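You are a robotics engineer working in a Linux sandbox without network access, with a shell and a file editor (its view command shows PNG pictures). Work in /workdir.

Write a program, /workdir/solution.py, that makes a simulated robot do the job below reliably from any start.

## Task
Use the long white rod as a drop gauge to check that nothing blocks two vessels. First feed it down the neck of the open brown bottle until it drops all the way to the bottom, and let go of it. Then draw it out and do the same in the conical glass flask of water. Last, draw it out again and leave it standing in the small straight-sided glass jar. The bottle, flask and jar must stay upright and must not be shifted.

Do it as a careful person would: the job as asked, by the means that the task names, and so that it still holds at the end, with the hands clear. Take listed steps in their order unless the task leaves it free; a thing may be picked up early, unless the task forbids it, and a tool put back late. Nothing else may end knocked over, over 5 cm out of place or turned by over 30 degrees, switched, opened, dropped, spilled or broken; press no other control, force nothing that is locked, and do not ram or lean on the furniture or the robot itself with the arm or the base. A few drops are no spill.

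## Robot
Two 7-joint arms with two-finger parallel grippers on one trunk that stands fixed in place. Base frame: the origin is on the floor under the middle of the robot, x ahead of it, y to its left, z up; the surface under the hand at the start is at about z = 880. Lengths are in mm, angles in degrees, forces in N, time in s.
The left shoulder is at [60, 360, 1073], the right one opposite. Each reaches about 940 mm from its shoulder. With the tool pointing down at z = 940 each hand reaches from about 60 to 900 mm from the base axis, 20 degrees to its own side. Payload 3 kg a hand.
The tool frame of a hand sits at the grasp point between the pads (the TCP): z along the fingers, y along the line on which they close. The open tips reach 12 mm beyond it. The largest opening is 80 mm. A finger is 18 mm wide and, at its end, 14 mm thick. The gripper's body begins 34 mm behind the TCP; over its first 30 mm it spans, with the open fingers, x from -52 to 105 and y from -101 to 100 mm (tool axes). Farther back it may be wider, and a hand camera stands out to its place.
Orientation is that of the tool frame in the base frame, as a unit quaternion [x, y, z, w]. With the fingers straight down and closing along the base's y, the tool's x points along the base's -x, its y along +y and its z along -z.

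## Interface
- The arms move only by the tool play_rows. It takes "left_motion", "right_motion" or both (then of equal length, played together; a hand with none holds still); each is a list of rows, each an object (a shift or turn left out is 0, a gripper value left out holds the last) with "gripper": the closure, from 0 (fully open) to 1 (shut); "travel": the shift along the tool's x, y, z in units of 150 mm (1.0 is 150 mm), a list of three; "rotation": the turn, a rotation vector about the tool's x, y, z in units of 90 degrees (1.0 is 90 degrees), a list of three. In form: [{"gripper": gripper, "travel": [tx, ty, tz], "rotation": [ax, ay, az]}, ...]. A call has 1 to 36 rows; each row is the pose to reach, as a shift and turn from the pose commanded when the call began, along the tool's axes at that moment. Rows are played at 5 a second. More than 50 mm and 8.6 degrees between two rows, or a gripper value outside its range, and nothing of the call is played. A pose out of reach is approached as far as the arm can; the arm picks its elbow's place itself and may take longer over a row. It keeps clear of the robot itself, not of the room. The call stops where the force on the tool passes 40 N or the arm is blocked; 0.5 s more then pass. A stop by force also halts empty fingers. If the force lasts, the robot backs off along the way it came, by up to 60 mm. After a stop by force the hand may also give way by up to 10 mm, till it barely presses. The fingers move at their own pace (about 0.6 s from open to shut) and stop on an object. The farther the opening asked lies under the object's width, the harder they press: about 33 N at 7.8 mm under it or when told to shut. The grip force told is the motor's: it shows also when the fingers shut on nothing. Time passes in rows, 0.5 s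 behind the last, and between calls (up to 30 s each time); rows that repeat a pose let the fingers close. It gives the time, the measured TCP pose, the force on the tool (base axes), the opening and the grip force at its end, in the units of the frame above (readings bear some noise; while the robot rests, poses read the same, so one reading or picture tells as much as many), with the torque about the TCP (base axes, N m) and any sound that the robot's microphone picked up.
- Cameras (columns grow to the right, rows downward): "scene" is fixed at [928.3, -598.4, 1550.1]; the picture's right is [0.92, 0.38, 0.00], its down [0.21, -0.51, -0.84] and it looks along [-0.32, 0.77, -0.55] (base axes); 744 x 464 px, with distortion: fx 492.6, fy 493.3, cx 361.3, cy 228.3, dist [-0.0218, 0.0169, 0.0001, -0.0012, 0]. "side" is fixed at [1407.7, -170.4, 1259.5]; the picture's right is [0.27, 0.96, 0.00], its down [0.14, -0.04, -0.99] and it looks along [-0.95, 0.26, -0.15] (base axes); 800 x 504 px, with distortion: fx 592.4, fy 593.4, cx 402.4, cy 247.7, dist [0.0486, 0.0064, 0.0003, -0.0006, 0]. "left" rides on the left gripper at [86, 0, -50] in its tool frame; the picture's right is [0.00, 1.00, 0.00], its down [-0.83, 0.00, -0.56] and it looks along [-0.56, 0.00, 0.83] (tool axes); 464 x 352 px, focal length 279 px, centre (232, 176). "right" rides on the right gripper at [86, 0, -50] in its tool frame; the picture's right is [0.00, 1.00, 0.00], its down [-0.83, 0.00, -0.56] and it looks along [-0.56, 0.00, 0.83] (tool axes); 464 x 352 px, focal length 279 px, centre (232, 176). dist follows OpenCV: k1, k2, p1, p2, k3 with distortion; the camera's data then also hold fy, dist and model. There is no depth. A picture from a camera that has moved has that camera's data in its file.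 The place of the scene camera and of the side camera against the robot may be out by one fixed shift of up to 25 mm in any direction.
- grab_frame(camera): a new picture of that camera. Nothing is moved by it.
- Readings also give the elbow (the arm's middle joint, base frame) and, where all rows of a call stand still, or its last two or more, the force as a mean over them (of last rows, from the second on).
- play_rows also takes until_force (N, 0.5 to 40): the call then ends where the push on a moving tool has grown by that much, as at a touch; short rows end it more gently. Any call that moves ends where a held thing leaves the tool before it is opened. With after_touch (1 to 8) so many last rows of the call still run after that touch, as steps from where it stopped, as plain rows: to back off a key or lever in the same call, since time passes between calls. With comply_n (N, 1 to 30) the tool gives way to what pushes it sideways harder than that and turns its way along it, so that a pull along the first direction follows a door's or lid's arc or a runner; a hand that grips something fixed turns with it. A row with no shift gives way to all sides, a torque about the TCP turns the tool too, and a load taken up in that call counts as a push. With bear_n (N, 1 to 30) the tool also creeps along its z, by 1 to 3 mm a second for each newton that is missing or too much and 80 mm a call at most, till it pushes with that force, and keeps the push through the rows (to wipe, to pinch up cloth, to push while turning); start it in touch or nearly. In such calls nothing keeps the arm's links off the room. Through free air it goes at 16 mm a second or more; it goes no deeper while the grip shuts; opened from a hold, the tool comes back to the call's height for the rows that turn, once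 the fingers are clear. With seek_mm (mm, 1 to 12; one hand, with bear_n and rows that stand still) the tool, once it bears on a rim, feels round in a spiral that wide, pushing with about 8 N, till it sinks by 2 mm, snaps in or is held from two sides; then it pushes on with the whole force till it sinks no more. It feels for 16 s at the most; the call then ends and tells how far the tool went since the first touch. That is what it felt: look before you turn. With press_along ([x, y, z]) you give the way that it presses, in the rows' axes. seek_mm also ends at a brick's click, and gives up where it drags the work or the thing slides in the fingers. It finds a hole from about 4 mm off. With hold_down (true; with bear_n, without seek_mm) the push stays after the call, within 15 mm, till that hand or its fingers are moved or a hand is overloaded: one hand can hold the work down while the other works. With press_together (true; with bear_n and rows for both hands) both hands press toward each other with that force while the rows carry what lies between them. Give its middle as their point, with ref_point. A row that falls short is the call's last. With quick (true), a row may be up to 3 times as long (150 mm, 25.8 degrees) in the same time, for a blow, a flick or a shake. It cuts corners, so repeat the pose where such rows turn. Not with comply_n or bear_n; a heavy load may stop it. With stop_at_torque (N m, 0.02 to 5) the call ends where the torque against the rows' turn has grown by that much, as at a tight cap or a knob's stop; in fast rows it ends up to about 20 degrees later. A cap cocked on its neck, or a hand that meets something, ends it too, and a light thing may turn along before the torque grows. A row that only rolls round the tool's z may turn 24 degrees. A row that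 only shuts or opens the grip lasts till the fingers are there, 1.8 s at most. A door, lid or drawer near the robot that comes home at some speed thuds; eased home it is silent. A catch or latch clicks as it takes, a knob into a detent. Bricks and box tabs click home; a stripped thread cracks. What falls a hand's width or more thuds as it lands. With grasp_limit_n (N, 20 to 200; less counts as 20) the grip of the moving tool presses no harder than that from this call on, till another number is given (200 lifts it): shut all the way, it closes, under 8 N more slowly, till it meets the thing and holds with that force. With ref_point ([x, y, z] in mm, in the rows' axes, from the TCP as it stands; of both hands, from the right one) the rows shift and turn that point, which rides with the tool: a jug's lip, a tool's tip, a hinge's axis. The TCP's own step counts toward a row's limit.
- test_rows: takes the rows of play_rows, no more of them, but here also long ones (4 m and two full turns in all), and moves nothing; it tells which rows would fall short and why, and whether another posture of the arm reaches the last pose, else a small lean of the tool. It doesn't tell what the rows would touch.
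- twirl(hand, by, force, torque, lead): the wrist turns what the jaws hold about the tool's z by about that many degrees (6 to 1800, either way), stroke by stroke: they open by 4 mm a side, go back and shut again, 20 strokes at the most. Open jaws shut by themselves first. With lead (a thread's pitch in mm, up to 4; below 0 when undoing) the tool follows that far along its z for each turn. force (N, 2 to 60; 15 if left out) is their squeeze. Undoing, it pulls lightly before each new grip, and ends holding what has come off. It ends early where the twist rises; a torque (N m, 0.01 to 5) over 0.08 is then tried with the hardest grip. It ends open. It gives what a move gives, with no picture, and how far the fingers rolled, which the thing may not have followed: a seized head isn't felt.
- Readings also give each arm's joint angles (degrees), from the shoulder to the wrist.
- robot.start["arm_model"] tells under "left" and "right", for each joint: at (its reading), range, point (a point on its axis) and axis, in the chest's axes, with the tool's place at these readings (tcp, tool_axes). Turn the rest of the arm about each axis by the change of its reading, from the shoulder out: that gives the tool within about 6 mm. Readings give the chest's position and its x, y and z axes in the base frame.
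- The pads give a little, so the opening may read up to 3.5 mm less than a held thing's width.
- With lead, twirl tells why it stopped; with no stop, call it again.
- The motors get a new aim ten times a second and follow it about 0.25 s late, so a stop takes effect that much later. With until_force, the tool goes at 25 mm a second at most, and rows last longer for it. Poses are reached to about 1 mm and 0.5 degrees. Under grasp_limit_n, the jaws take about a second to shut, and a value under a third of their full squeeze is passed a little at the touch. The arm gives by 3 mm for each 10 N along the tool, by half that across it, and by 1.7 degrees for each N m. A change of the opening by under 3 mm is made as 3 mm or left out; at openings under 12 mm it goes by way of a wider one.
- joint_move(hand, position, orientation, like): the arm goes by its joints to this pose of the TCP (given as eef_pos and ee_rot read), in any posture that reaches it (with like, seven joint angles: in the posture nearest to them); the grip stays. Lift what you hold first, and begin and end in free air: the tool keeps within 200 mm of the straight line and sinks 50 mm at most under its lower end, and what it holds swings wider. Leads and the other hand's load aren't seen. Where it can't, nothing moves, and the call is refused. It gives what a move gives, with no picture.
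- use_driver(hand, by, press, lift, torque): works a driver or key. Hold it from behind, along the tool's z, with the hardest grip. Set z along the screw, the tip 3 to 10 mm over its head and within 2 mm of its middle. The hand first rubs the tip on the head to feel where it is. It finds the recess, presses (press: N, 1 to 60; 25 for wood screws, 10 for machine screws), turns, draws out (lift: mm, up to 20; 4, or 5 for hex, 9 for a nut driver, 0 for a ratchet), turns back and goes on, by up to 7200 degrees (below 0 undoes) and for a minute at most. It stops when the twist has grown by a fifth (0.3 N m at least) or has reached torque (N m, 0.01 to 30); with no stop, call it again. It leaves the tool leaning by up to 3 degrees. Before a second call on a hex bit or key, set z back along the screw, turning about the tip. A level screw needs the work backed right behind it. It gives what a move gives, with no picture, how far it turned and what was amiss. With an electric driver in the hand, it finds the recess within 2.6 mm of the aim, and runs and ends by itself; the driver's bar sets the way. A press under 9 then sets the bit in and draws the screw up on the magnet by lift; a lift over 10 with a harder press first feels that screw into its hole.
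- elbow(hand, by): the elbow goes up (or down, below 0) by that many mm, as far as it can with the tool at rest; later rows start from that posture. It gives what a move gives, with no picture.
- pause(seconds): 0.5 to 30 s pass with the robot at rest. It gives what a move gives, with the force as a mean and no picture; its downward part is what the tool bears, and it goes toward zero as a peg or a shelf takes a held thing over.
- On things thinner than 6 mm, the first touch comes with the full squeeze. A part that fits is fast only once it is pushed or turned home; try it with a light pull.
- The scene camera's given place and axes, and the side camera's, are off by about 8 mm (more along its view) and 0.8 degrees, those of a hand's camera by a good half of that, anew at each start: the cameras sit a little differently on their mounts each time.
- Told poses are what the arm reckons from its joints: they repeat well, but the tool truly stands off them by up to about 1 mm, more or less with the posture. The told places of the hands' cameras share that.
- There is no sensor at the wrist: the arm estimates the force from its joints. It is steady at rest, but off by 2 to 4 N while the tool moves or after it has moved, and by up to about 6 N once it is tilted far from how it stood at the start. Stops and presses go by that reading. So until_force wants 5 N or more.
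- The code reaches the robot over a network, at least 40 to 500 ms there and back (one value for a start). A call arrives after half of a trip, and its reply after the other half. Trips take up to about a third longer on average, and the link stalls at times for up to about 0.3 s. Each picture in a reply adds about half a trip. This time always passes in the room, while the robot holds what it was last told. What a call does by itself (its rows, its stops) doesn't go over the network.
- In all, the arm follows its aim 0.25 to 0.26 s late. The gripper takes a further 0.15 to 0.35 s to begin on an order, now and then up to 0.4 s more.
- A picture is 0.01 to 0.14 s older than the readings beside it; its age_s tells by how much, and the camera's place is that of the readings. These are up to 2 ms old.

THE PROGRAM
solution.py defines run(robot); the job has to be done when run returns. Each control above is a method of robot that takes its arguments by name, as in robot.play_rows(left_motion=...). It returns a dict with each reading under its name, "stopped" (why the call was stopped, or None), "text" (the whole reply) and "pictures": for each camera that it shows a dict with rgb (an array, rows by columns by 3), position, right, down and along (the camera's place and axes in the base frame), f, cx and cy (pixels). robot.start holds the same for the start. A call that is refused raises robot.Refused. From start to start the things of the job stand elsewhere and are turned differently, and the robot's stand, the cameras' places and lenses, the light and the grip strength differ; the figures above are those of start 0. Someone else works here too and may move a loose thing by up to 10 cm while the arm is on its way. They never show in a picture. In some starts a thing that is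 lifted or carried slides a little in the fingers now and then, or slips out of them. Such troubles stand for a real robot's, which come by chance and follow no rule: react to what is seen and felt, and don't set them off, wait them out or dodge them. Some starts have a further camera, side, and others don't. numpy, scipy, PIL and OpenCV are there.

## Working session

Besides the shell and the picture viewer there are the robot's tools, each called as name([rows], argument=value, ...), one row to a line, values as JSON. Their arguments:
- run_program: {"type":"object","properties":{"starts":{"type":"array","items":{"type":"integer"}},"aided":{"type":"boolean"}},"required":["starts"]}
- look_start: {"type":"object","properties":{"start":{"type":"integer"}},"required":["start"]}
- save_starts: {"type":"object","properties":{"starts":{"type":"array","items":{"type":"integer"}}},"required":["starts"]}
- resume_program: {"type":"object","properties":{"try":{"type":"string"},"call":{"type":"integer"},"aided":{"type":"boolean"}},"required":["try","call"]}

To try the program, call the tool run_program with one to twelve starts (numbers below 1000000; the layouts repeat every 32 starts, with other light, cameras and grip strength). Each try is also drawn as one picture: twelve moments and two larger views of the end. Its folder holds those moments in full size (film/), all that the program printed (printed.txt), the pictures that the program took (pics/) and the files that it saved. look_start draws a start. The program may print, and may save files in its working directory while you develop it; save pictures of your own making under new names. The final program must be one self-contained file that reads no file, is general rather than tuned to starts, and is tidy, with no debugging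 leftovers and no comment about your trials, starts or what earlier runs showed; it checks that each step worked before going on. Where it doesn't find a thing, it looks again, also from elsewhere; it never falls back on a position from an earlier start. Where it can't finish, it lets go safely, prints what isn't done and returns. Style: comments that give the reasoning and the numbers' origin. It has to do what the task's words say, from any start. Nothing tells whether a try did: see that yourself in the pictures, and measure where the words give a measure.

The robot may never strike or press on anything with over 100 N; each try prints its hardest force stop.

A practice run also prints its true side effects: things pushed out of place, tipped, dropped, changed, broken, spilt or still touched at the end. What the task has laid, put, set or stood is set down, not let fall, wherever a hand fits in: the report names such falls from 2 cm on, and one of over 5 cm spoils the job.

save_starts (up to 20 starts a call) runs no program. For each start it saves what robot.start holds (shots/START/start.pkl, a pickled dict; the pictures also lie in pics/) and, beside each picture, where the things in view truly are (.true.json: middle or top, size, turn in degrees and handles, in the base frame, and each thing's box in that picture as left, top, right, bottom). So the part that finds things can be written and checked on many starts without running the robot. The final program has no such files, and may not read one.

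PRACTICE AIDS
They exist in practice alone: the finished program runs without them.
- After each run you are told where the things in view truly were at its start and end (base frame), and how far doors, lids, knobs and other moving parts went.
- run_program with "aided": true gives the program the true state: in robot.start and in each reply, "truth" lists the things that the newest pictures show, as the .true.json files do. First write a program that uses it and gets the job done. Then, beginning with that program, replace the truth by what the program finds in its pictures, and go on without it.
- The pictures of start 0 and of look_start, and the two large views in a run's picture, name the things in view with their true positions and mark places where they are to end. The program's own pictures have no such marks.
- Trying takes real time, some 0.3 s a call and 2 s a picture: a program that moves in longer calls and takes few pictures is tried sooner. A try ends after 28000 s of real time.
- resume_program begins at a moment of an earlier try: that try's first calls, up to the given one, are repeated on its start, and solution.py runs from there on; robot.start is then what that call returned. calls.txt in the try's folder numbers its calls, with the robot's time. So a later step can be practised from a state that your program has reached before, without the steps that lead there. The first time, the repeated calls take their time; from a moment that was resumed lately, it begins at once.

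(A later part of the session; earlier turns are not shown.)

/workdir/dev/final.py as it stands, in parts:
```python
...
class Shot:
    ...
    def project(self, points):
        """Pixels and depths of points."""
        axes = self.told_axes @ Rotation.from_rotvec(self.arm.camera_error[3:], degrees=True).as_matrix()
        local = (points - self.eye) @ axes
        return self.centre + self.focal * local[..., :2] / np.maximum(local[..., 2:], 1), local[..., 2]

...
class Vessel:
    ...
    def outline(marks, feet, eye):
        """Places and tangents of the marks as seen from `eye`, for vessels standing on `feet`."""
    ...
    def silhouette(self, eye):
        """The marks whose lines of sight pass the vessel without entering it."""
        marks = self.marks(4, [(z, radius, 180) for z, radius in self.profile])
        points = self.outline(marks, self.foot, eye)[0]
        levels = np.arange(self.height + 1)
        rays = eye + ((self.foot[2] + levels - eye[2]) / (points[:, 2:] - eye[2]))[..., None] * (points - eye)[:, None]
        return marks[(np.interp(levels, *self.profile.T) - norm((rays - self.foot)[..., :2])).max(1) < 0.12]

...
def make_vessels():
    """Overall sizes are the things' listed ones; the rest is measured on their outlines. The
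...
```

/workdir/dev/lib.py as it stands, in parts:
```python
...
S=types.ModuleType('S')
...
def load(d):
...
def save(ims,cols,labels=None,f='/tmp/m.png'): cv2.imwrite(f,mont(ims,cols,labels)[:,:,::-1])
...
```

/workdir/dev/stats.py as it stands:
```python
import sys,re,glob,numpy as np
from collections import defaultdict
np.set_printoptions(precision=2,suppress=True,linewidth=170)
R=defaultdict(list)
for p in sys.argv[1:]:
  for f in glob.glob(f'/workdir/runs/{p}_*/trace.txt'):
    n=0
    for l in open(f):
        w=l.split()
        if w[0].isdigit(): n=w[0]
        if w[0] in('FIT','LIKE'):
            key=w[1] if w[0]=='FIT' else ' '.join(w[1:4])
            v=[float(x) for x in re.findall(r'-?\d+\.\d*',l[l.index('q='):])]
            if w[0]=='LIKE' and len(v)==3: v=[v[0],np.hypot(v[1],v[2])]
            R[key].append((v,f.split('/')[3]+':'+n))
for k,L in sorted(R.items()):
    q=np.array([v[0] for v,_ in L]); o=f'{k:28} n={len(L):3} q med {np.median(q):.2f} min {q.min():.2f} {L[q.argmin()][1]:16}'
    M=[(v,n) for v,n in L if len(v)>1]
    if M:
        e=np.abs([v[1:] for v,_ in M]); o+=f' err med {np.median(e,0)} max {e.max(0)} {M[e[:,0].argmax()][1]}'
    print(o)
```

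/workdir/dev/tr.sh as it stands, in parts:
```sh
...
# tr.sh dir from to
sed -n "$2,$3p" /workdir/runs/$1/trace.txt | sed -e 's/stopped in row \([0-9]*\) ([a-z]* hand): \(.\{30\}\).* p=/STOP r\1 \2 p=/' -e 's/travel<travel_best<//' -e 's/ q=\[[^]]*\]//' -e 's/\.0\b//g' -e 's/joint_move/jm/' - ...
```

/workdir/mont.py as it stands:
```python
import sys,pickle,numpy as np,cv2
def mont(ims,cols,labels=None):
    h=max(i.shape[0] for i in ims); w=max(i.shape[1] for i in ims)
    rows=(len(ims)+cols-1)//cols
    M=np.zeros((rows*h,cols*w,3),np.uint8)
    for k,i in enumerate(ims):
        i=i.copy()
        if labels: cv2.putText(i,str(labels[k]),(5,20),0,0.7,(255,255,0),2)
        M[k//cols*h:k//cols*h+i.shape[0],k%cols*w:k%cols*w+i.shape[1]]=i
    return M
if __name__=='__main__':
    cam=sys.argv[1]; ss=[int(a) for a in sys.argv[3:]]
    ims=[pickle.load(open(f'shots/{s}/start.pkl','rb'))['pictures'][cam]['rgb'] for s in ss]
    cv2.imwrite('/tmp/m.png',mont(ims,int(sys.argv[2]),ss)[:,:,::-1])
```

```bash
cd /workdir/dev; export OMP_NUM_THREADS=1; python stats.py 014 017; for r in 017_start22 017_start9; do echo == $r; grep -B3 "PRINT Setback" /workdir/runs/$r/trace.txt | sed -e 's/ q=\[[^]]*\]//' | cut -c1-240; done; grep -c REFUSED /workdir/runs/017*/trace.txt
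```

```text
bottle locate p=0.5          n= 16 q med 0.65 min 0.37 014_start38:24   err med [1.15] max [11.11] 014_start38:24
bottle locate p=2            n= 16 q med 0.52 min 0.29 014_start38:24   err med [1.27] max [10.24] 014_start38:24
bottle recheck p=0.7         n= 28 q med 0.58 min 0.22 017_start22:117  err med [2.76] max [5.99] 017_start25:80
flask find_vessel p=5        n= 14 q med 0.15 min 0.09 017_start25:24   err med [2.] max [3.16] 017_start22:24
flask locate p=0.5           n= 14 q med 0.46 min 0.35 017_start15:28   err med [1.31] max [2.83] 014_start50:29
flask locate p=2             n= 14 q med 0.34 min 0.29 017_start15:28   err med [1.41] max [2.83] 014_start50:29
flask recheck p=0.7          n= 28 q med 0.38 min 0.21 017_start21:151  err med [1.9] max [5.35] 017_start19:107
held_draw_out                n= 26 q med 0.69 min 0.52 017_start22:139  err med [1.3  0.55 0.4 ] max [ 2.8 21.2  1.9] 017_start19:113
held_feed                    n= 41 q med 0.75 min 0.49 017_start20:67   err med [1.2 0.7 0.4] max [ 2.9 22.3  0.8] 017_start19:64
held_pass_over               n= 16 q med 0.80 min 0.63 017_start25:50   err med [1.25 2.8  0.45] max [2.3 6.4 0.9] 017_start20:51
jar find_vessel p=5          n= 14 q med 0.27 min 0.20 017_start20:28   err med [2.53] max [3.61] 014_start50:29
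jar locate p=0.5             n= 14 q med 0.41 min 0.31 017_start20:32   err med [1.12] max [2.55] 017_start15:32
jar locate p=2               n= 14 q med 0.32 min 0.25 017_start20:32   err med [1.] max [2.24] 017_start20:32
jar recheck p=0.7            n= 13 q med 0.49 min 0.37 014_start36:140  err med [1.47] max [2.54] 017_start19:118
lying                        n= 48 q med 0.82 min 0.51 017_start22:42   err med [0.8 1.8 0. ] max [5.6 7.5 0. ] 017_start23:37
standing_bottle              n= 30 q med 0.63 min 0.45 017_start50:121  err med [1.8  0.65 0.4 ] max [3.2 1.8 2.3] 014_start38:125
standing_flask               n= 26 q med 0.58 min 0.37 017_start23:105  err med [1.45 0.25 0.7 ] max [3.2 2.  1.6] 017_start24:106
standing_jar                 n= 13 q med 0.65 min 0.53 017_start24:126  err med [1.  0.3 0.2] max [3.3 1.4 0.9] 017_start19:127
== 017_start22
45 81.5 play_rows right glide<shift<pick_up  p=[595.7, 10.7, 893.2] F=[-0.9, -0.5, 0.0] o=36.5 g=0.0 ROD [620.0, 53.0, 884.0] -30.0 90
46 83.7 play_rows right jaws<grip<pick_up  p=[595.8, 10.7, 893.1] F=[-1.0, -0.4, 0.1] o=6.7 g=21.2 ROD [620.0, 53.0, 884.0] -30.0 90
47 86.5 play_rows right glide<shift<pick_up stopped in row 12 (right hand): the held thing left the tool; the commanded pose is now the measured one p=[596.4, 11.0, 1040.4] F=[1.1, 0.4, -0.9] o=0.0 g=15.0 ROD [597.0, 18.0, 884.0] -28.0 90 i
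   PRINT Setback: the rod slipped out of the fingers.
--
101 200.4 play_rows left jaws<grip<draw_out  p=[865.9, 140.0, 1056.4] F=[0.0, -1.6, -3.3] o=7.7 g=20.4 ROD [870.0, 137.0, 985.0] -63.0 4
102 202.2 play_rows left glide<draw_out  p=[875.2, 131.2, 1060.7] F=[1.0, -1.0, -1.5] o=7.7 g=21.5 ROD [876.0, 131.0, 989.0] -64.0 0 inhand_err=[ 1.4  0.9 -1.7]
103 204.1 play_rows left glide<draw_out stopped in row 8 (left hand): the held thing left the tool; the commanded pose is now the measured one p=[875.7, 132.0, 1113.8] F=[0.4, -0.7, -2.0] o=0.0 g=16.8 ROD [876.0, 132.0, 985.0] -61.0 0 inhan
   PRINT Setback: the rod slipped out of the fingers.
--
119 241.4 play_rows left jaws<grip<draw_out  p=[875.1, 128.0, 1057.7] F=[-0.8, -1.6, -1.8] o=7.7 g=21.2 ROD [875.0, 129.0, 985.0] -62.0 1
120 242.4 play_rows left glide<draw_out  p=[876.2, 129.4, 1061.5] F=[-1.2, -1.9, -1.8] o=7.7 g=20.9 ROD [876.0, 131.0, 989.0] -62.0 1 inhand_err=[0.2 0.8 0.3]
121 245.1 play_rows left glide<draw_out stopped in row 11 (left hand): the held thing left the tool; the commanded pose is now the measured one p=[876.7, 129.2, 1139.9] F=[0.6, -1.7, -3.6] o=0.0 g=16.4 ROD [884.0, 137.0, 985.0] -67.0 4 inha
   PRINT Setback: the rod slipped out of the fingers.
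== 017_start9
45 81.2 play_rows left glide<shift<pick_up  p=[695.0, 96.2, 894.0] F=[1.7, -1.0, -2.2] o=36.0 g=0.0 ROD [670.0, 53.0, 884.0] -30.0 90
46 83.3 play_rows left jaws<grip<pick_up  p=[695.0, 96.1, 893.9] F=[1.4, -0.9, -2.1] o=6.7 g=25.0 ROD [670.0, 53.0, 884.0] -30.0 90
47 84.5 play_rows left glide<shift<pick_up stopped in row 4 (left hand): the held thing left the tool; the commanded pose is now the measured one p=[694.6, 96.0, 938.2] F=[0.9, -0.9, -1.6] o=0.0 g=19.4 ROD [674.0, 53.0, 884.0] -30.0 90 inha
   PRINT Setback: the rod slipped out of the fingers.
--
65 117.3 play_rows left glide<shift<pick_up  p=[649.2, 10.1, 893.5] F=[-0.1, -0.5, -0.9] o=35.7 g=0.0 ROD [674.0, 53.0, 884.0] -30.0 90
66 119.3 play_rows left jaws<grip<pick_up  p=[649.3, 10.2, 893.5] F=[-0.6, 0.7, -0.1] o=6.7 g=25.0 ROD [674.0, 53.0, 884.0] -30.0 90
67 120.4 play_rows left glide<shift<pick_up stopped in row 4 (left hand): the held thing left the tool; the commanded pose is now the measured one p=[648.9, 10.5, 942.0] F=[1.6, 0.0, -0.3] o=0.0 g=19.2 ROD [671.0, 53.0, 884.0] -31.0 90 inha
   PRINT Setback: the rod slipped out of the fingers.
/workdir/runs/017_start15/trace.txt:0
/workdir/runs/017_start19/trace.txt:0
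/workdir/runs/017_start20/trace.txt:1
/workdir/runs/017_start21/trace.txt:0
/workdir/runs/017_start22/trace.txt:0
/workdir/runs/017_start23/trace.txt:0
/workdir/runs/017_start24/trace.txt:0
/workdir/runs/017_start25/trace.txt:1
/workdir/runs/017_start50/trace.txt:0
/workdir/runs/017_start9/trace.txt:0
```

View /workdir/runs/017_start22/film.png

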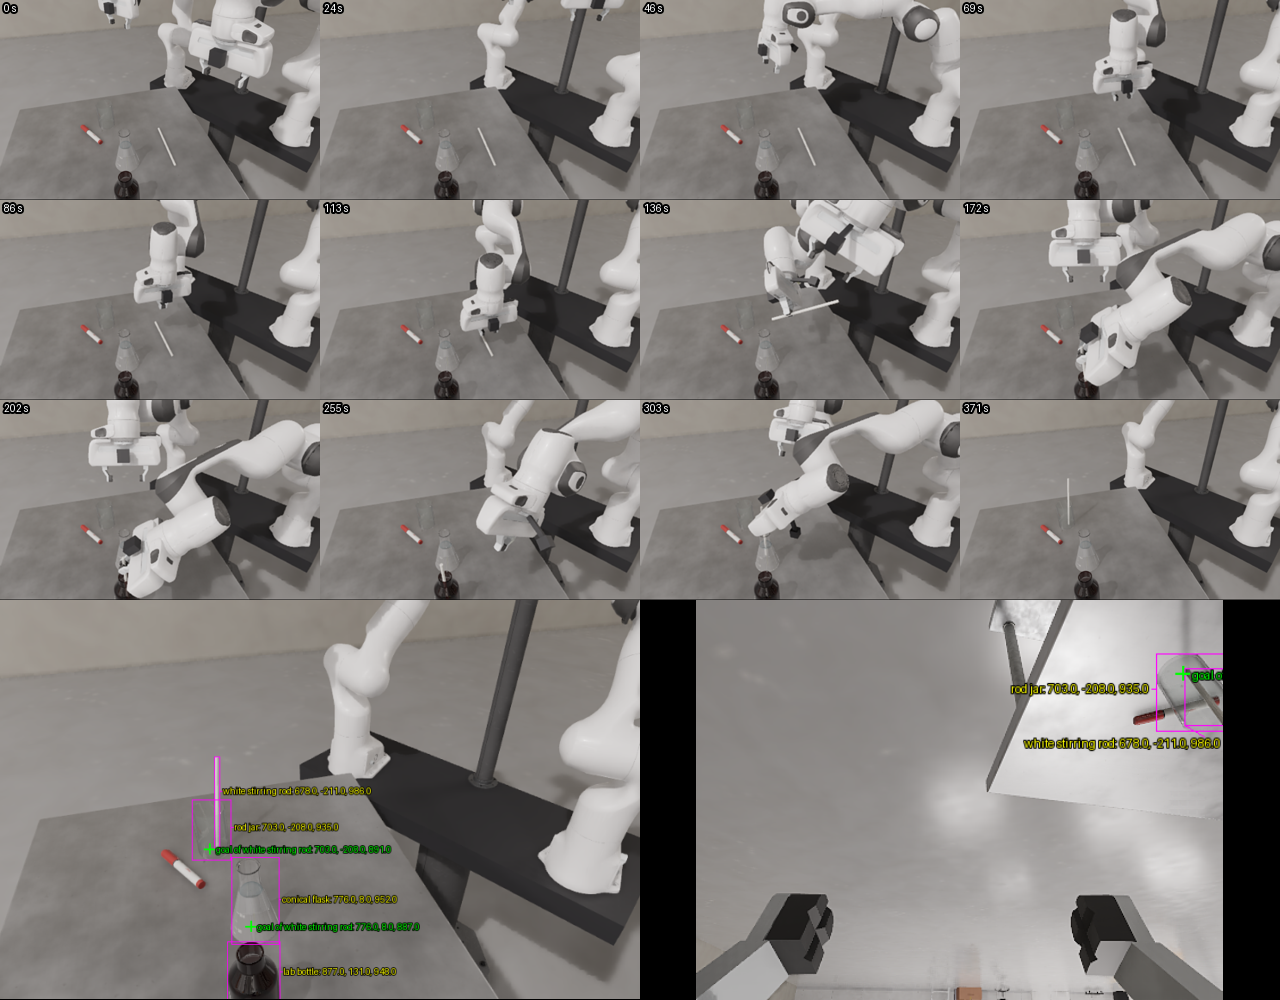

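run_program(starts=[58,59,60,61,62,63,64,65,66,67,68,69], aided=true)

```text
start 58: the program ran to its end; ended at 447 s after 224 calls; force stops 0; side effects: none; picture: runs/018_start58/film.png
truly, at the start (base frame, mm): white stirring rod middle [520.0, 53.0, 884.0], turned -30.0 degrees; lab bottle middle [772.0, 291.0, 948.0], turned 139.0 degrees; conical flask middle [813.0, -76.0, 952.0], turned 15.0 degrees; rod jar middle [533.0, -293.0, 935.0], turned 49.0 degrees
truly, at the end (base frame, mm): white stirring rod middle [524.0, 46.0, 884.0], turned 60.0 degrees; lab bottle middle [772.0, 291.0, 948.0], turned 139.0 degrees; conical flask middle [813.0, -76.0, 952.0], turned 15.0 degrees; rod jar middle [533.0, -293.0, 935.0], turned 49.0 degrees
truly, parts that move: yellow spray bottle trigger turns from 0 (shut) to 20 (open) degrees: -0 at the start, -0 to -0 on the way, -0 at the end
47  MOVED white stirring rod [520.0, 53.0, 884.0]->[526.0, 50.0, 884.0]
77 The rod went down to the bottom of the bottle and stands there.
97 Setback: the flask is not seen in its place.
107 Setback: the flask is not seen in its place.
117 Setback: the flask is not seen in its place.
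128 Setback: the flask is not seen in its place.
138 Setback: the flask is not seen in its place.
153 Setback: the rod met something above the bottom of the flask.
163 Setback: the flask is not seen in its place.
173 Setback: the flask is not seen in its place.
184 Setback: the flask is not seen in its place.
194 Setback: the flask is not seen in its place.
204 Setback: the flask is not seen in its place.
214 Setback: the flask is not seen in its place.
214 Not done: the rod has not been stood in the flask, the jar.
221  MOVED white stirring rod [524.0, 48.0, 893.0]->[524.0, 46.0, 884.0]

start 59: the program ran to its end; ended at 263 s after 137 calls; force stops 0; side effects: none; picture: runs/018_start59/film.png
truly, at the start (base frame, mm): white stirring rod middle [620.0, 53.0, 884.0], turned -30.0 degrees; lab bottle middle [866.0, 302.0, 948.0], turned 86.0 degrees; conical flask middle [857.0, 91.0, 952.0], turned 10.0 degrees; rod jar middle [662.0, -252.0, 935.0], turned 150.0 degrees; marker pen middle [784.0, -203.0, 889.0], turned -90.0 degrees
truly, at the end (base frame, mm): white stirring rod middle [651.0, -229.0, 987.0], turned -112.0 degrees; lab bottle middle [866.0, 302.0, 948.0], turned 86.0 degrees; conical flask middle [857.0, 91.0, 952.0], turned 10.0 degrees; rod jar middle [662.0, -252.0, 935.0], turned 150.0 degrees
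truly, parts that move: yellow spray bottle trigger turns from 0 (shut) to 20 (open) degrees: -0 at the start, -0 to -0 on the way, -0 at the end
74 The rod went down to the bottom of the bottle and stands there.
106 The rod went down to the bottom of the flask and stands there.
132 The rod went down to the bottom of the jar and stands there.

start 60: the program ran to its end; ended at 437 s after 211 calls; force stops 0; side effects: none; picture: runs/018_start60/film.png
truly, at the start (base frame, mm): white stirring rod middle [570.0, 53.0, 884.0], turned -30.0 degrees; lab bottle middle [697.0, 204.0, 948.0], turned -64.0 degrees; conical flask middle [825.0, -172.0, 952.0], turned 54.0 degrees; rod jar middle [450.0, -44.0, 935.0], turned -64.0 degrees; marker pen middle [734.0, -203.0, 889.0], turned -90.0 degrees
truly, at the end (base frame, mm): white stirring rod middle [432.0, -62.0, 988.0], turned -16.0 degrees; lab bottle middle [697.0, 204.0, 948.0], turned -64.0 degrees; conical flask middle [825.0, -172.0, 952.0], turned 54.0 degrees; rod jar middle [450.0, -44.0, 935.0], turned -64.0 degrees
52  MOVED white stirring rod [570.0, 53.0, 884.0]->[617.0, 10.0, 884.0]
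56 Setback: the fingers did not close on the rod.
139 The rod went down to the bottom of the bottle and stands there.
163 Setback: the rod did not reach the bottom of the flask.
177 The rod went down to the bottom of the flask and stands there.
207 The rod went down to the bottom of the jar and stands there.

start 61: the program ran to its end; ended at 307 s after 147 calls; force stops 0; side effects: none; picture: runs/018_start61/film.png
truly, at the start (base frame, mm): white stirring rod middle [620.0, 103.0, 884.0], turned -30.0 degrees; lab bottle middle [760.0, 94.0, 948.0], turned 134.0 degrees; conical flask middle [512.0, -78.0, 952.0], turned -52.0 degrees; rod jar middle [646.0, -111.0, 935.0], turned 116.0 degrees; marker pen middle [784.0, -153.0, 889.0], turned -90.0 degrees
truly, at the end (base frame, mm): white stirring rod middle [635.0, -88.0, 988.0], turned -90.0 degrees; lab bottle middle [760.0, 94.0, 948.0], turned 134.0 degrees; conical flask middle [489.0, -100.0, 952.0], turned -46.0 degrees; rod jar middle [646.0, -111.0, 935.0], turned 116.0 degrees
76 The rod went down to the bottom of the bottle and stands there.
100  MOVED conical flask [512.0, -78.0, 952.0]->[503.0, -86.0, 957.0]
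101  MOVED conical flask [503.0, -86.0, 957.0]->[488.0, -100.0, 952.0]
104 Setback: the rod is not seen in the flask.
116 The rod went down to the bottom of the flask and stands there.
143 The rod went down to the bottom of the jar and stands there.

start 62: the program ran to its end; ended at 292 s after 156 calls; force stops 0; side effects: none; picture: runs/018_start62/film.png
truly, at the start (base frame, mm): white stirring rod middle [620.0, 53.0, 884.0], turned -30.0 degrees; lab bottle middle [810.0, 76.0, 948.0], turned -91.0 degrees; conical flask middle [790.0, -70.0, 952.0], turned 96.0 degrees; rod jar middle [425.0, -189.0, 935.0], turned -18.0 degrees
truly, at the end (base frame, mm): white stirring rod middle [425.0, -164.0, 987.0], turned -162.0 degrees; lab bottle middle [810.0, 76.0, 948.0], turned -91.0 degrees; conical flask middle [789.0, -70.0, 952.0], turned 96.0 degrees; rod jar middle [425.0, -189.0, 935.0], turned -18.0 degrees
47 Setback: the rod slipped out of the fingers.
67  MOVED white stirring rod [615.0, 46.0, 884.0]->[612.0, 48.0, 884.0]
95 The rod went down to the bottom of the bottle and stands there.
126 The rod went down to the bottom of the flask and stands there.
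153 The rod went down to the bottom of the jar and stands there.

start 63: the program ran to its end; ended at 269 s after 130 calls; force stops 0; side effects: none; picture: runs/018_start63/film.png
truly, at the start (base frame, mm): white stirring rod middle [620.0, 103.0, 884.0], turned -30.0 degrees; lab bottle middle [591.0, 266.0, 948.0], turned -81.0 degrees; conical flask middle [881.0, -44.0, 952.0], turned -71.0 degrees; rod jar middle [495.0, -106.0, 935.0], turned -98.0 degrees; marker pen middle [784.0, -153.0, 889.0], turned -90.0 degrees
truly, at the end (base frame, mm): white stirring rod middle [488.0, -130.0, 987.0], turned -71.0 degrees; lab bottle middle [591.0, 266.0, 948.0], turned -81.0 degrees; conical flask middle [881.0, -44.0, 952.0], turned -71.0 degrees; rod jar middle [495.0, -106.0, 935.0], turned -98.0 degrees
74 The rod went down to the bottom of the bottle and stands there.
101 The rod went down to the bottom of the flask and stands there.
128 The rod went down to the bottom of the jar and stands there.

start 64: the program ran to its end; ended at 417 s after 198 calls; force stops 0; side effects: none; picture: runs/018_start64/film.png
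truly, at the start (base frame, mm): white stirring rod middle [670.0, 103.0, 884.0], turned -30.0 degrees; lab bottle middle [730.0, 310.0, 948.0], turned -31.0 degrees; conical flask middle [905.0, -135.0, 952.0], turned 97.0 degrees; rod jar middle [494.0, 37.0, 935.0], turned 158.0 degrees
truly, at the end (base frame, mm): white stirring rod middle [488.0, 13.0, 988.0], turned 70.0 degrees; lab bottle middle [730.0, 310.0, 948.0], turned -31.0 degrees; conical flask middle [905.0, -135.0, 952.0], turned 97.0 degrees; rod jar middle [494.0, 37.0, 935.0], turned 158.0 degrees
47 Setback: the rod slipped out of the fingers.
70 Setback: the rod slipped out of the fingers.
122 The rod went down to the bottom of the bottle and stands there.
167 The rod went down to the bottom of the flask and stands there.
196 The rod went down to the bottom of the jar and stands there.

start 65: the program ran to its end; ended at 388 s after 184 calls; force stops 0; side effects: none; picture: runs/018_start65/film.png
truly, at the start (base frame, mm): white stirring rod middle [620.0, 103.0, 884.0], turned -30.0 degrees; lab bottle middle [880.0, 259.0, 948.0], turned -120.0 degrees; conical flask middle [780.0, -4.0, 952.0], turned 40.0 degrees; rod jar middle [510.0, 34.0, 935.0], turned 91.0 degrees
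truly, at the end (base frame, mm): white stirring rod middle [503.0, 11.0, 988.0], turned -79.0 degrees; lab bottle middle [880.0, 259.0, 948.0], turned -120.0 degrees; conical flask middle [780.0, -4.0, 952.0], turned 40.0 degrees; rod jar middle [510.0, 34.0, 935.0], turned 91.0 degrees
truly, parts that move: yellow spray bottle trigger turns from 0 (shut) to 20 (open) degrees: -0 at the start, -0 to -0 on the way, -0 at the end
47 Setback: the rod slipped out of the fingers.
66  MOVED white stirring rod [629.0, 120.0, 884.0]->[583.0, 163.0, 884.0]
70 Setback: the fingers did not close on the rod.
126 The rod went down to the bottom of the bottle and stands there.
155 The rod went down to the bottom of the flask and stands there.
182 The rod went down to the bottom of the jar and stands there.

start 66: the program ran to its end; ended at 273 s after 132 calls; force stops 0; side effects: none; picture: runs/018_start66/film.png
truly, at the start (base frame, mm): white stirring rod middle [620.0, 53.0, 884.0], turned -30.0 degrees; lab bottle middle [813.0, 258.0, 948.0], turned -167.0 degrees; conical flask middle [640.0, 221.0, 952.0], turned -38.0 degrees; rod jar middle [657.0, -191.0, 935.0], turned 61.0 degrees
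truly, at the end (base frame, mm): white stirring rod middle [646.0, -170.0, 988.0], turned -94.0 degrees; lab bottle middle [813.0, 258.0, 948.0], turned -167.0 degrees; conical flask middle [640.0, 221.0, 952.0], turned -38.0 degrees; rod jar middle [657.0, -191.0, 935.0], turned 61.0 degrees
truly, parts that move: yellow spray bottle trigger turns from 0 (shut) to 20 (open) degrees: -0 at the start, -0 to -0 on the way, -0 at the end
73 The rod went down to the bottom of the bottle and stands there.
101 The rod went down to the bottom of the flask and stands there.
127 The rod went down to the bottom of the jar and stands there.

start 67: the program ran to its end; ended at 311 s after 171 calls; force stops 0; side effects: none; picture: runs/018_start67/film.png
truly, at the start (base frame, mm): white stirring rod middle [620.0, 53.0, 884.0], turned -30.0 degrees; lab bottle middle [886.0, 270.0, 948.0], turned -45.0 degrees; conical flask middle [868.0, -6.0, 952.0], turned 8.0 degrees; rod jar middle [669.0, -200.0, 935.0], turned 177.0 degrees
truly, at the end (base frame, mm): white stirring rod middle [663.0, -175.0, 988.0], turned 82.0 degrees; lab bottle middle [886.0, 270.0, 948.0], turned -45.0 degrees; conical flask middle [868.0, -6.0, 952.0], turned 8.0 degrees; rod jar middle [669.0, -200.0, 935.0], turned 177.0 degrees
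truly, parts that move: yellow spray bottle trigger turns from 0 (shut) to 20 (open) degrees: -0 at the start, -0 to -0 on the way, -0 at the end
112 The rod went down to the bottom of the bottle and stands there.
141 The rod went down to the bottom of the flask and stands there.
168 The rod went down to the bottom of the jar and stands there.

start 68: the program ran to its end; ended at 270 s after 134 calls; force stops 0; side effects: none; picture: runs/018_start68/film.png
truly, at the start (base frame, mm): white stirring rod middle [570.0, 53.0, 884.0], turned -30.0 degrees; lab bottle middle [655.0, 232.0, 948.0], turned -16.0 degrees; conical flask middle [810.0, -104.0, 952.0], turned -2.0 degrees; rod jar middle [398.0, -221.0, 935.0], turned 163.0 degrees; marker pen middle [734.0, -203.0, 889.0], turned -90.0 degrees
truly, at the end (base frame, mm): white stirring rod middle [399.0, -246.0, 988.0], turned 46.0 degrees; lab bottle middle [655.0, 232.0, 948.0], turned -16.0 degrees; conical flask middle [810.0, -104.0, 952.0], turned -2.0 degrees; rod jar middle [398.0, -221.0, 935.0], turned 163.0 degrees
75 The rod went down to the bottom of the bottle and stands there.
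102 The rod went down to the bottom of the flask and stands there.
129 The rod went down to the bottom of the jar and stands there.

start 69: the program ran to its end; ended at 352 s after 174 calls; force stops 0; side effects: none; picture: runs/018_start69/film.png
truly, at the start (base frame, mm): white stirring rod middle [620.0, 3.0, 884.0], turned -30.0 degrees; lab bottle middle [740.0, 182.0, 948.0], turned 131.0 degrees; conical flask middle [802.0, -126.0, 952.0], turned -98.0 degrees; rod jar middle [417.0, -186.0, 935.0], turned -162.0 degrees
truly, at the end (base frame, mm): white stirring rod middle [418.0, -211.0, 987.0], turned -94.0 degrees; lab bottle middle [740.0, 182.0, 948.0], turned 131.0 degrees; conical flask middle [802.0, -126.0, 952.0], turned -97.0 degrees; rod jar middle [417.0, -186.0, 935.0], turned -162.0 degrees
truly, parts that move: yellow spray bottle trigger turns from 0 (shut) to 20 (open) degrees: -0 at the start, -0 to -0 on the way, -0 at the end
48 Setback: the rod slipped out of the fingers.
67  MOVED white stirring rod [633.0, -66.0, 884.0]->[635.0, -64.0, 884.0]
68 Setback: the rod slipped out of the fingers.
114 The rod went down to the bottom of the bottle and stands there.
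141 The rod went down to the bottom of the flask and stands there.
169 The rod went down to the bottom of the jar and stands there.
```

```bash
cd /workdir/runs; sed -e 's/ q=\[[^]]*\]//' -e 's/travel<travel_best<//' -e 's/swing<//g' 018_start58/trace.txt | awk '/^2[4-9] |^3[0-3] |LIKE|FIT|PRINT|^9[0-9] /' | cut -c1-200 | head -90
```

```text
24 29.3 grab_frame left snap<look<look_twice<locate<find_vessel<find_missing  ROD [520.0, 53.0, 884.0] -30.0 90
   LIKE bottle locate p=2 q=0.52 err=[1.16 0.54]
   LIKE bottle locate p=0.5 q=0.67 err=[0.66 1.04]
   LIKE flask find_vessel p=5 q=0.14 err=[-3.  1.]
25 34.4 joint_move left look<look_twice<locate<find_vessel  p=[718.6, 14.8, 1147.2] F=[-0.6, 2.3, 1.0] o=80.0 g=0.0 ROD [520.0, 53.0, 884.0] -30.0 90
26 34.4 grab_frame left snap<look<look_twice<locate<find_vessel<find_missing  ROD [520.0, 53.0, 884.0] -30.0 90
27 36.8 joint_move right look<look_twice<locate<find_vessel  p=[402.5, -179.7, 1326.2] F=[1.6, -2.2, 1.7] o=80.0 g=0.2 ROD [520.0, 53.0, 884.0] -30.0 90
28 39.1 joint_move right look<look_twice<locate<find_vessel  p=[734.7, -195.5, 1136.1] F=[1.7, -1.8, -0.6] o=80.0 g=0.1 ROD [520.0, 53.0, 884.0] -30.0 90
29 39.1 grab_frame right snap<look<look_twice<locate<find_vessel<find_missing  ROD [520.0, 53.0, 884.0] -30.0 90
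   LIKE flask locate p=2 q=0.21 err=[-1.  1.]
   LIKE flask locate p=0.5 q=0.29 err=[-0.5  0.5]
   LIKE jar find_vessel p=5 q=0.18 err=[-3. -7.]
30 44.2 joint_move right look<look_twice<locate<find_vessel  p=[406.4, -333.6, 1128.6] F=[0.6, -2.0, 2.2] o=80.0 g=0.0 ROD [520.0, 53.0, 884.0] -30.0 90
31 44.2 grab_frame right snap<look<look_twice<locate<find_vessel<find_missing  ROD [520.0, 53.0, 884.0] -30.0 90
32 46.2 joint_move left look<look_twice<locate<find_vessel  p=[524.3, -157.2, 1119.6] F=[2.4, 0.0, 2.4] o=80.0 g=0.0 ROD [520.0, 53.0, 884.0] -30.0 90
33 46.2 grab_frame left snap<look<look_twice<locate<find_vessel<find_missing  ROD [520.0, 53.0, 884.0] -30.0 90
   LIKE jar locate p=2 q=0.25 err=[-1. -5.]
   LIKE jar locate p=0.5 q=0.28 err=[-1.5 -5.5]
   FIT lying q=0.69 lat=0.3 along=0.9 dtilt=-0.0
   FIT lying q=0.77 lat=7.1 along=2.9 dtilt=-0.0
   FIT held_pass_over q=0.69 lat=1.6 along=-5.4 dtilt=0.4
   LIKE bottle recheck p=0.7 q=0.58 err=[ 2.51 -6.76]
   FIT held_feed q=0.60 lat=3.9 along=0.8 dtilt=0.8
   FIT standing_bottle q=0.59 lat=5.2 along=-0.6 dtilt=0.2
   PRINT The rod went down to the bottom of the bottle and stands there.
   FIT standing_bottle q=0.52 lat=5.8 along=-0.8 dtilt=1.3
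   LIKE bottle recheck p=0.7 q=0.59 err=[ 1.83 -6.3 ]
90 170.3 grab_frame right snap<draw_out  ROD [772.0, 292.0, 1075.0] 1.0 1
91 170.3 grab_frame left snap<see_held<draw_out  ROD [772.0, 292.0, 1075.0] 1.0 1
   FIT held_draw_out q=0.59 lat=3.8 along=-0.4 dtilt=-0.2
92 174.2 play_rows left glide<draw_out  p=[776.0, 288.5, 1234.2] F=[1.0, 1.8, 0.6] o=7.8 g=39.8 ROD [773.0, 291.0, 1163.0] 1.0 0 inhand_err=[ 1.6  0.4 -3.7]
93 177.5 joint_move right park<travel_alone<feed  p=[631.5, -266.4, 1340.5] F=[1.4, -0.4, -0.4] o=79.7 g=0.0 ROD [773.0, 291.0, 1163.0] 1.0 0 inhand_err=[ 1.6  0.5 -3.7]
94 180.2 joint_move right park<travel_alone<feed  p=[391.4, -480.6, 1338.3] F=[-0.4, 1.1, 1.4] o=79.7 g=0.1 ROD [773.0, 291.0, 1163.0] 0.0 0 inhand_err=[ 1.5  0.  -3.6]
95 182.4 joint_move left travel_alone<feed  p=[812.2, -75.7, 1245.3] F=[2.7, 3.5, 0.2] o=7.8 g=40.2 ROD [810.0, -72.0, 1174.0] -24.0 0 inhand_err=[ 1.9  0.5 -4. ]
96 185.3 joint_move right look<watch<feed  p=[640.6, -175.8, 1210.5] F=[2.4, 0.2, 1.9] o=79.7 g=0.1 ROD [810.0, -72.0, 1173.0] -24.0 0 inhand_err=[ 2.1 -0.4 -3.6]
97 185.3 grab_frame right snap<look<watch<feed  ROD [810.0, -72.0, 1173.0] -24.0 0
   LIKE flask recheck p=0.7 q=0.51 err=[-5.56 -9.36]
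   PRINT Setback: the flask is not seen in its place.
98 187.6 joint_move right park<back_off  p=[390.7, -482.0, 1338.1] F=[0.2, 0.1, 1.3] o=79.7 g=0.0 ROD [810.0, -72.0, 1173.0] -24.0 0 inhand_err=[ 2.3  0.1 -4.3]
99 190.8 joint_move right look<look_twice<locate<find_missing  p=[778.5, -198.9, 1146.4] F=[-0.3, -1.5, 1.2] o=79.7 g=0.0 ROD [810.0, -72.0, 1173.0] -24.0 0 inhand_err=[ 2.2 -0.1 -3.8]
   LIKE flask locate p=2 q=0.24 err=[-0.56 -7.36]
   LIKE flask locate p=0.5 q=0.26 err=[-1.06 -6.86]
   LIKE flask recheck p=0.7 q=0.49 err=[-10.65  -7.83]
   PRINT Setback: the flask is not seen in its place.
   LIKE flask locate p=2 q=0.19 err=[-10.65   0.17]
   LIKE flask locate p=0.5 q=0.24 err=[-11.65   0.17]
   LIKE flask recheck p=0.7 q=0.50 err=[-3.78 -8.82]
   PRINT Setback: the flask is not seen in its place.
   LIKE flask locate p=2 q=0.17 err=[-9.78  0.18]
   LIKE flask locate p=0.5 q=0.24 err=[-10.78   0.18]
   LIKE flask recheck p=0.7 q=0.51 err=[-3.7  -8.69]
   PRINT Setback: the flask is not seen in its place.
   LIKE flask locate p=2 q=0.20 err=[ 5.3  -1.69]
   LIKE flask locate p=0.5 q=0.23 err=[ 4.8  -0.69]
   LIKE flask recheck p=0.7 q=0.36 err=[ -9.   -11.19]
   PRINT Setback: the flask is not seen in its place.
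   LIKE flask locate p=2 q=0.16 err=[-9.   -3.19]
   LIKE flask locate p=0.5 q=0.22 err=[-10.5   -2.69]
   LIKE flask recheck p=0.7 q=0.37 err=[-4.61 -6.98]
   FIT held_feed q=0.98 lat=4.2 along=2.1 dtilt=0.5
   LIKE flask recheck p=0.7 q=0.42 err=[-3.14 -6.62]
   FIT held_feed q=0.97 lat=4.5 along=1.4 dtilt=0.3
   PRINT Setback: the rod met something above the bottom of the flask.
   LIKE flask locate p=2 q=0.19 err=[6.85 1.43]
   LIKE flask locate p=0.5 q=0.24 err=[6.85 0.43]
   LIKE flask recheck p=0.7 q=0.46 err=[-5.25 -9.  ]
   PRINT Setback: the flask is not seen in its place.
   LIKE flask locate p=2 q=0.18 err=[-1.25 -3.  ]
   LIKE flask locate p=0.5 q=0.21 err=[ 0.25 -0.5 ]
   LIKE flask recheck p=0.7 q=0.41 err=[ -3.65 -10.88]
   PRINT Setback: the flask is not seen in its place.
   LIKE flask locate p=2 q=0.18 err=[-8.65 -0.88]
   LIKE flask locate p=0.5 q=0.24 err=[-8.15  0.12]
   LIKE flask recheck p=0.7 q=0.49 err=[-4.71 -8.85]
   PRINT Setback: the flask is not seen in its place.
   LIKE flask locate p=2 q=0.22 err=[ 3.29 -3.85]
   LIKE flask locate p=0.5 q=0.26 err=[ 4.79 -2.85]
   LIKE flask recheck p=0.7 q=0.50 err=[-5.05 -8.69]
   PRINT Setback: the flask is not seen in its place.
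   LIKE flask locate p=2 q=0.18 err=[-7.05 -4.69]
   LIKE flask locate p=0.5 q=0.24 err=[-8.55 -6.19]
   LIKE flask recheck p=0.7 q=0.29 err=[ -0.33 -11.31]
   PRINT Setback: the flask is not seen in its place.
   LIKE flask locate p=2 q=0.22 err=[ 1.67 -2.31]
   LIKE flask locate p=0.5 q=0.27 err=[ 2.17 -1.31]
   LIKE flask recheck p=0.7 q=0.50 err=[-4.95 -8.93]
   PRINT Setback: the flask is not seen in its place.
   PRINT Not done: the rod has not been stood in the flask, the jar.
```

```bash
cd /workdir/runs; sed -e 's/ q=\[[^]]*\]//' -e 's/travel<travel_best<//' -e 's/swing<//g' 018_start61/trace.txt | sed -n '/^84 /,/^106 /p' | cut -c1-330
```

```text
84 175.0 grab_frame left snap<draw_out  ROD [754.0, 87.0, 985.0] -98.0 176
   FIT standing_bottle q=0.57 lat=1.2 along=-0.3 dtilt=0.3
   LIKE bottle recheck p=0.7 q=0.64 err=[1.05 1.49]
85 179.8 play_rows left glide<draw_out  p=[752.8, 83.8, 1055.0] F=[1.5, 0.1, 1.9] o=35.6 g=0.1 ROD [754.0, 87.0, 985.0] -98.0 176
86 182.0 play_rows left jaws<grip<draw_out  p=[752.7, 83.7, 1055.0] F=[1.5, -0.3, 1.5] o=7.9 g=22.5 ROD [756.0, 89.0, 985.0] -97.0 175
87 184.0 play_rows left glide<draw_out  p=[758.8, 92.6, 1061.0] F=[0.8, 0.7, 0.3] o=7.9 g=22.2 ROD [758.0, 93.0, 985.0] -95.0 179 inhand_err=[2.8 1.1 4.9]
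88 187.3 play_rows left glide<draw_out  p=[760.0, 93.3, 1146.1] F=[-0.7, 0.8, 0.9] o=6.6 g=21.6 ROD [760.0, 95.0, 1033.0] -87.0 179 inhand_err=[21.5  2.1 36.9]
89 187.3 grab_frame right snap<draw_out  ROD [760.0, 95.0, 1033.0] -87.0 179
90 187.3 grab_frame left snap<see_held<draw_out  ROD [760.0, 95.0, 1033.0] -87.0 179
   FIT held_draw_out q=0.52 lat=1.1 along=42.7 dtilt=-0.3
91 191.5 play_rows left glide<draw_out  p=[759.8, 93.4, 1234.1] F=[1.9, 0.4, -0.4] o=6.6 g=21.8 ROD [759.0, 94.0, 1120.0] -87.0 180 inhand_err=[20.8  1.5 38.4]
92 194.6 joint_move right park<travel_alone<feed  p=[390.4, -480.5, 1338.2] F=[0.4, 0.5, -2.3] o=79.9 g=0.0 ROD [759.0, 94.0, 1121.0] -87.0 180 inhand_err=[20.6  2.  37.7]
93 196.7 joint_move left travel_alone<feed  p=[510.4, -77.1, 1243.5] F=[-0.1, 1.7, 1.0] o=6.6 g=22.1 ROD [509.0, -76.0, 1130.0] -95.0 180 inhand_err=[21.1  1.4 37.6]
94 199.0 joint_move right look<watch<feed  p=[369.1, -217.1, 1210.5] F=[-0.6, 0.6, -1.5] o=79.9 g=0.1 ROD [510.0, -76.0, 1130.0] -95.0 180 inhand_err=[21.1  1.8 37.4]
95 199.0 grab_frame right snap<look<watch<feed  ROD [510.0, -76.0, 1130.0] -95.0 180
   LIKE flask recheck p=0.7 q=0.40 err=[-3.71 -1.87]
96 199.0 grab_frame left snap<see_held<feed  ROD [510.0, -76.0, 1130.0] -95.0 180
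   FIT held_feed q=0.66 lat=1.9 along=43.0 dtilt=0.6
97 206.7 play_rows left glide<feed  p=[512.3, -78.4, 1098.0] F=[2.3, -0.1, 1.1] o=6.6 g=21.5 ROD [512.0, -78.0, 984.0] -95.0 180 inhand_err=[21.3  1.8 38. ]
98 208.5 play_rows left glide<feed stopped in row 5 (left hand): the force on the tool changed by as much as was asked; the commanded pose now lies on the row's line, as far along as the tool got p=[512.3, -78.2, 1097.2] F=[1.0, -0.2, 1.2] o=6.6 g=22.2 ROD [513.0, -78.0, 984.0] -96.0 180 inhand_err=[20.3  2.6 37.7]
99 209.7 play_rows left glide<shift<feed  p=[512.2, -78.3, 1098.2] F=[1.2, 0.2, 0.3] o=6.6 g=21.9 ROD [513.0, -78.0, 985.0] -96.0 180 inhand_err=[-17.  -34.6   0.3]
100 213.3 play_rows left glide<feed  p=[471.7, -113.3, 1092.0] F=[2.3, -0.6, 16.2] o=6.6 g=22.1 ROD [493.0, -94.0, 987.0] -97.0 165 inhand_err=[-17.1 -34.   -4.7] MOVED conical flask [512.0, -78.0, 952.0]->[503.0, -86.0, 957.0]
101 216.0 play_rows left jaws<let_go<feed  p=[472.0, -113.6, 1091.7] F=[2.1, 0.1, 1.1] o=35.6 g=0.1 ROD [490.0, -99.0, 980.0] -97.0 162 MOVED conical flask [503.0, -86.0, 957.0]->[488.0, -100.0, 952.0]
102 218.0 play_rows left glide<shift<let_go<feed  p=[452.4, -98.4, 1125.9] F=[2.0, 0.6, 1.2] o=35.6 g=0.2 ROD [490.0, -99.0, 980.0] -97.0 162
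103 218.0 grab_frame right snap<feed  ROD [490.0, -99.0, 980.0] -97.0 162
104 218.0 grab_frame left snap<feed  ROD [490.0, -99.0, 980.0] -97.0 162
   FIT standing_flask q=0.12 lat=44.5 along=-8.3 dtilt=-5.4
   PRINT Setback: the rod is not seen in the flask.
105 221.6 joint_move left park<back_off  p=[545.9, 239.7, 1252.8] F=[1.8, 1.6, -0.7] o=35.6 g=0.1 ROD [490.0, -99.0, 980.0] -97.0 162
106 223.4 joint_move left park<back_off  p=[390.2, 479.5, 1338.4] F=[2.8, 1.2, 0.6] o=35.6 g=0.2 ROD [490.0, -99.0, 980.0] -97.0 162
```

```bash
cd /workdir/dev; export OMP_NUM_THREADS=1; cat mkset.py; ls sets | tr '\n' ' '; cat > a.py <<'E'
from lib import *
arms,shots=load('/workdir/runs/018_start58')
D=pickle.load(open('/workdir/runs/018_start58/log.pkl','rb'))
last=None
for n,e in enumerate(D['log'][:60]):
    if e['rep'] is None: continue
    c=np.hstack([e['state']['cam'][h] for h in('left','right')])
    if last is None or np.abs(c-last).max()>1e-6: print(n+1,c,e['state']['feet'][0])
    last=c
V=S.make_vessels(); ims=[];lab=[]
for s in shots[:12]:
    V[0].foot=s.feet[0] if s.feet else shots[-1].feet[0]
    im=cv2.resize(s.rgb,None,fx=1,fy=1)
    m=V[0].silhouette(s.eye); p=s.project(V[0].outline(m,V[0].foot,s.eye)[0])[0]
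    for u in p[::3]: cv2.circle(im,np.round(u).astype(int).tolist(),0,(255,0,0),1)
    ims.append(im); lab.append(f'{s.n} {s.arm.name}')
save(ims,4,lab)
E
python a.py
```

```text
"""Collect standing cases (with and without the rod) into one small file."""
from lib import *
import sys
out=[]
def pack(s): return dict(h=s.arm.name,cam=s.arm.camera_error.copy(),pos=s.pos,rot=s.rot,opening=s.opening,told_eye=s.told_eye,told_axes=s.told_axes,focal=s.focal,centre=s.centre,rgb=s.rgb,view_depth=s.view_depth.astype(np.float16),n=s.n,run=s.run,tag=s.tag,state=s.state,truth=s.truth,feet=s.feet)
for p in sys.argv[1:]:
    for d in runs(p):
        try: arms,shots=load(d)
        except Exception as e: print(d,e); continue
        pickle.dump([pack(s) for s in shots],open('/workdir/dev/sets/'+os.path.basename(d)+'.pkl','wb'))
008_start0.pkl 008_start12.pkl 008_start18.pkl 008_start5.pkl 009_start10.pkl 009_start11.pkl 009_start13.pkl 009_start14.pkl 009_start16.pkl 009_start17.pkl 013_start13.pkl 013_start33.pkl 013_start34.pkl 013_start35.pkl 013_start36.pkl 013_start38.pkl 013_start39.pkl 013_start40.pkl 1 [0. 0. 0. 0. 0. 0. 0. 0. 0. 0. 0. 0.] None
21 [-4.85 -2.08 -2.7   0.08  0.33  0.54 -4.   -1.62 -4.1  -0.28  0.89 -0.14] [771.16 291.54 879.45]
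25 [-4.69 -2.22 -2.59 -0.01  0.27  0.58 -3.87 -1.86 -3.98 -0.41  0.85 -0.09] [772.51 291.24 879.38]
```

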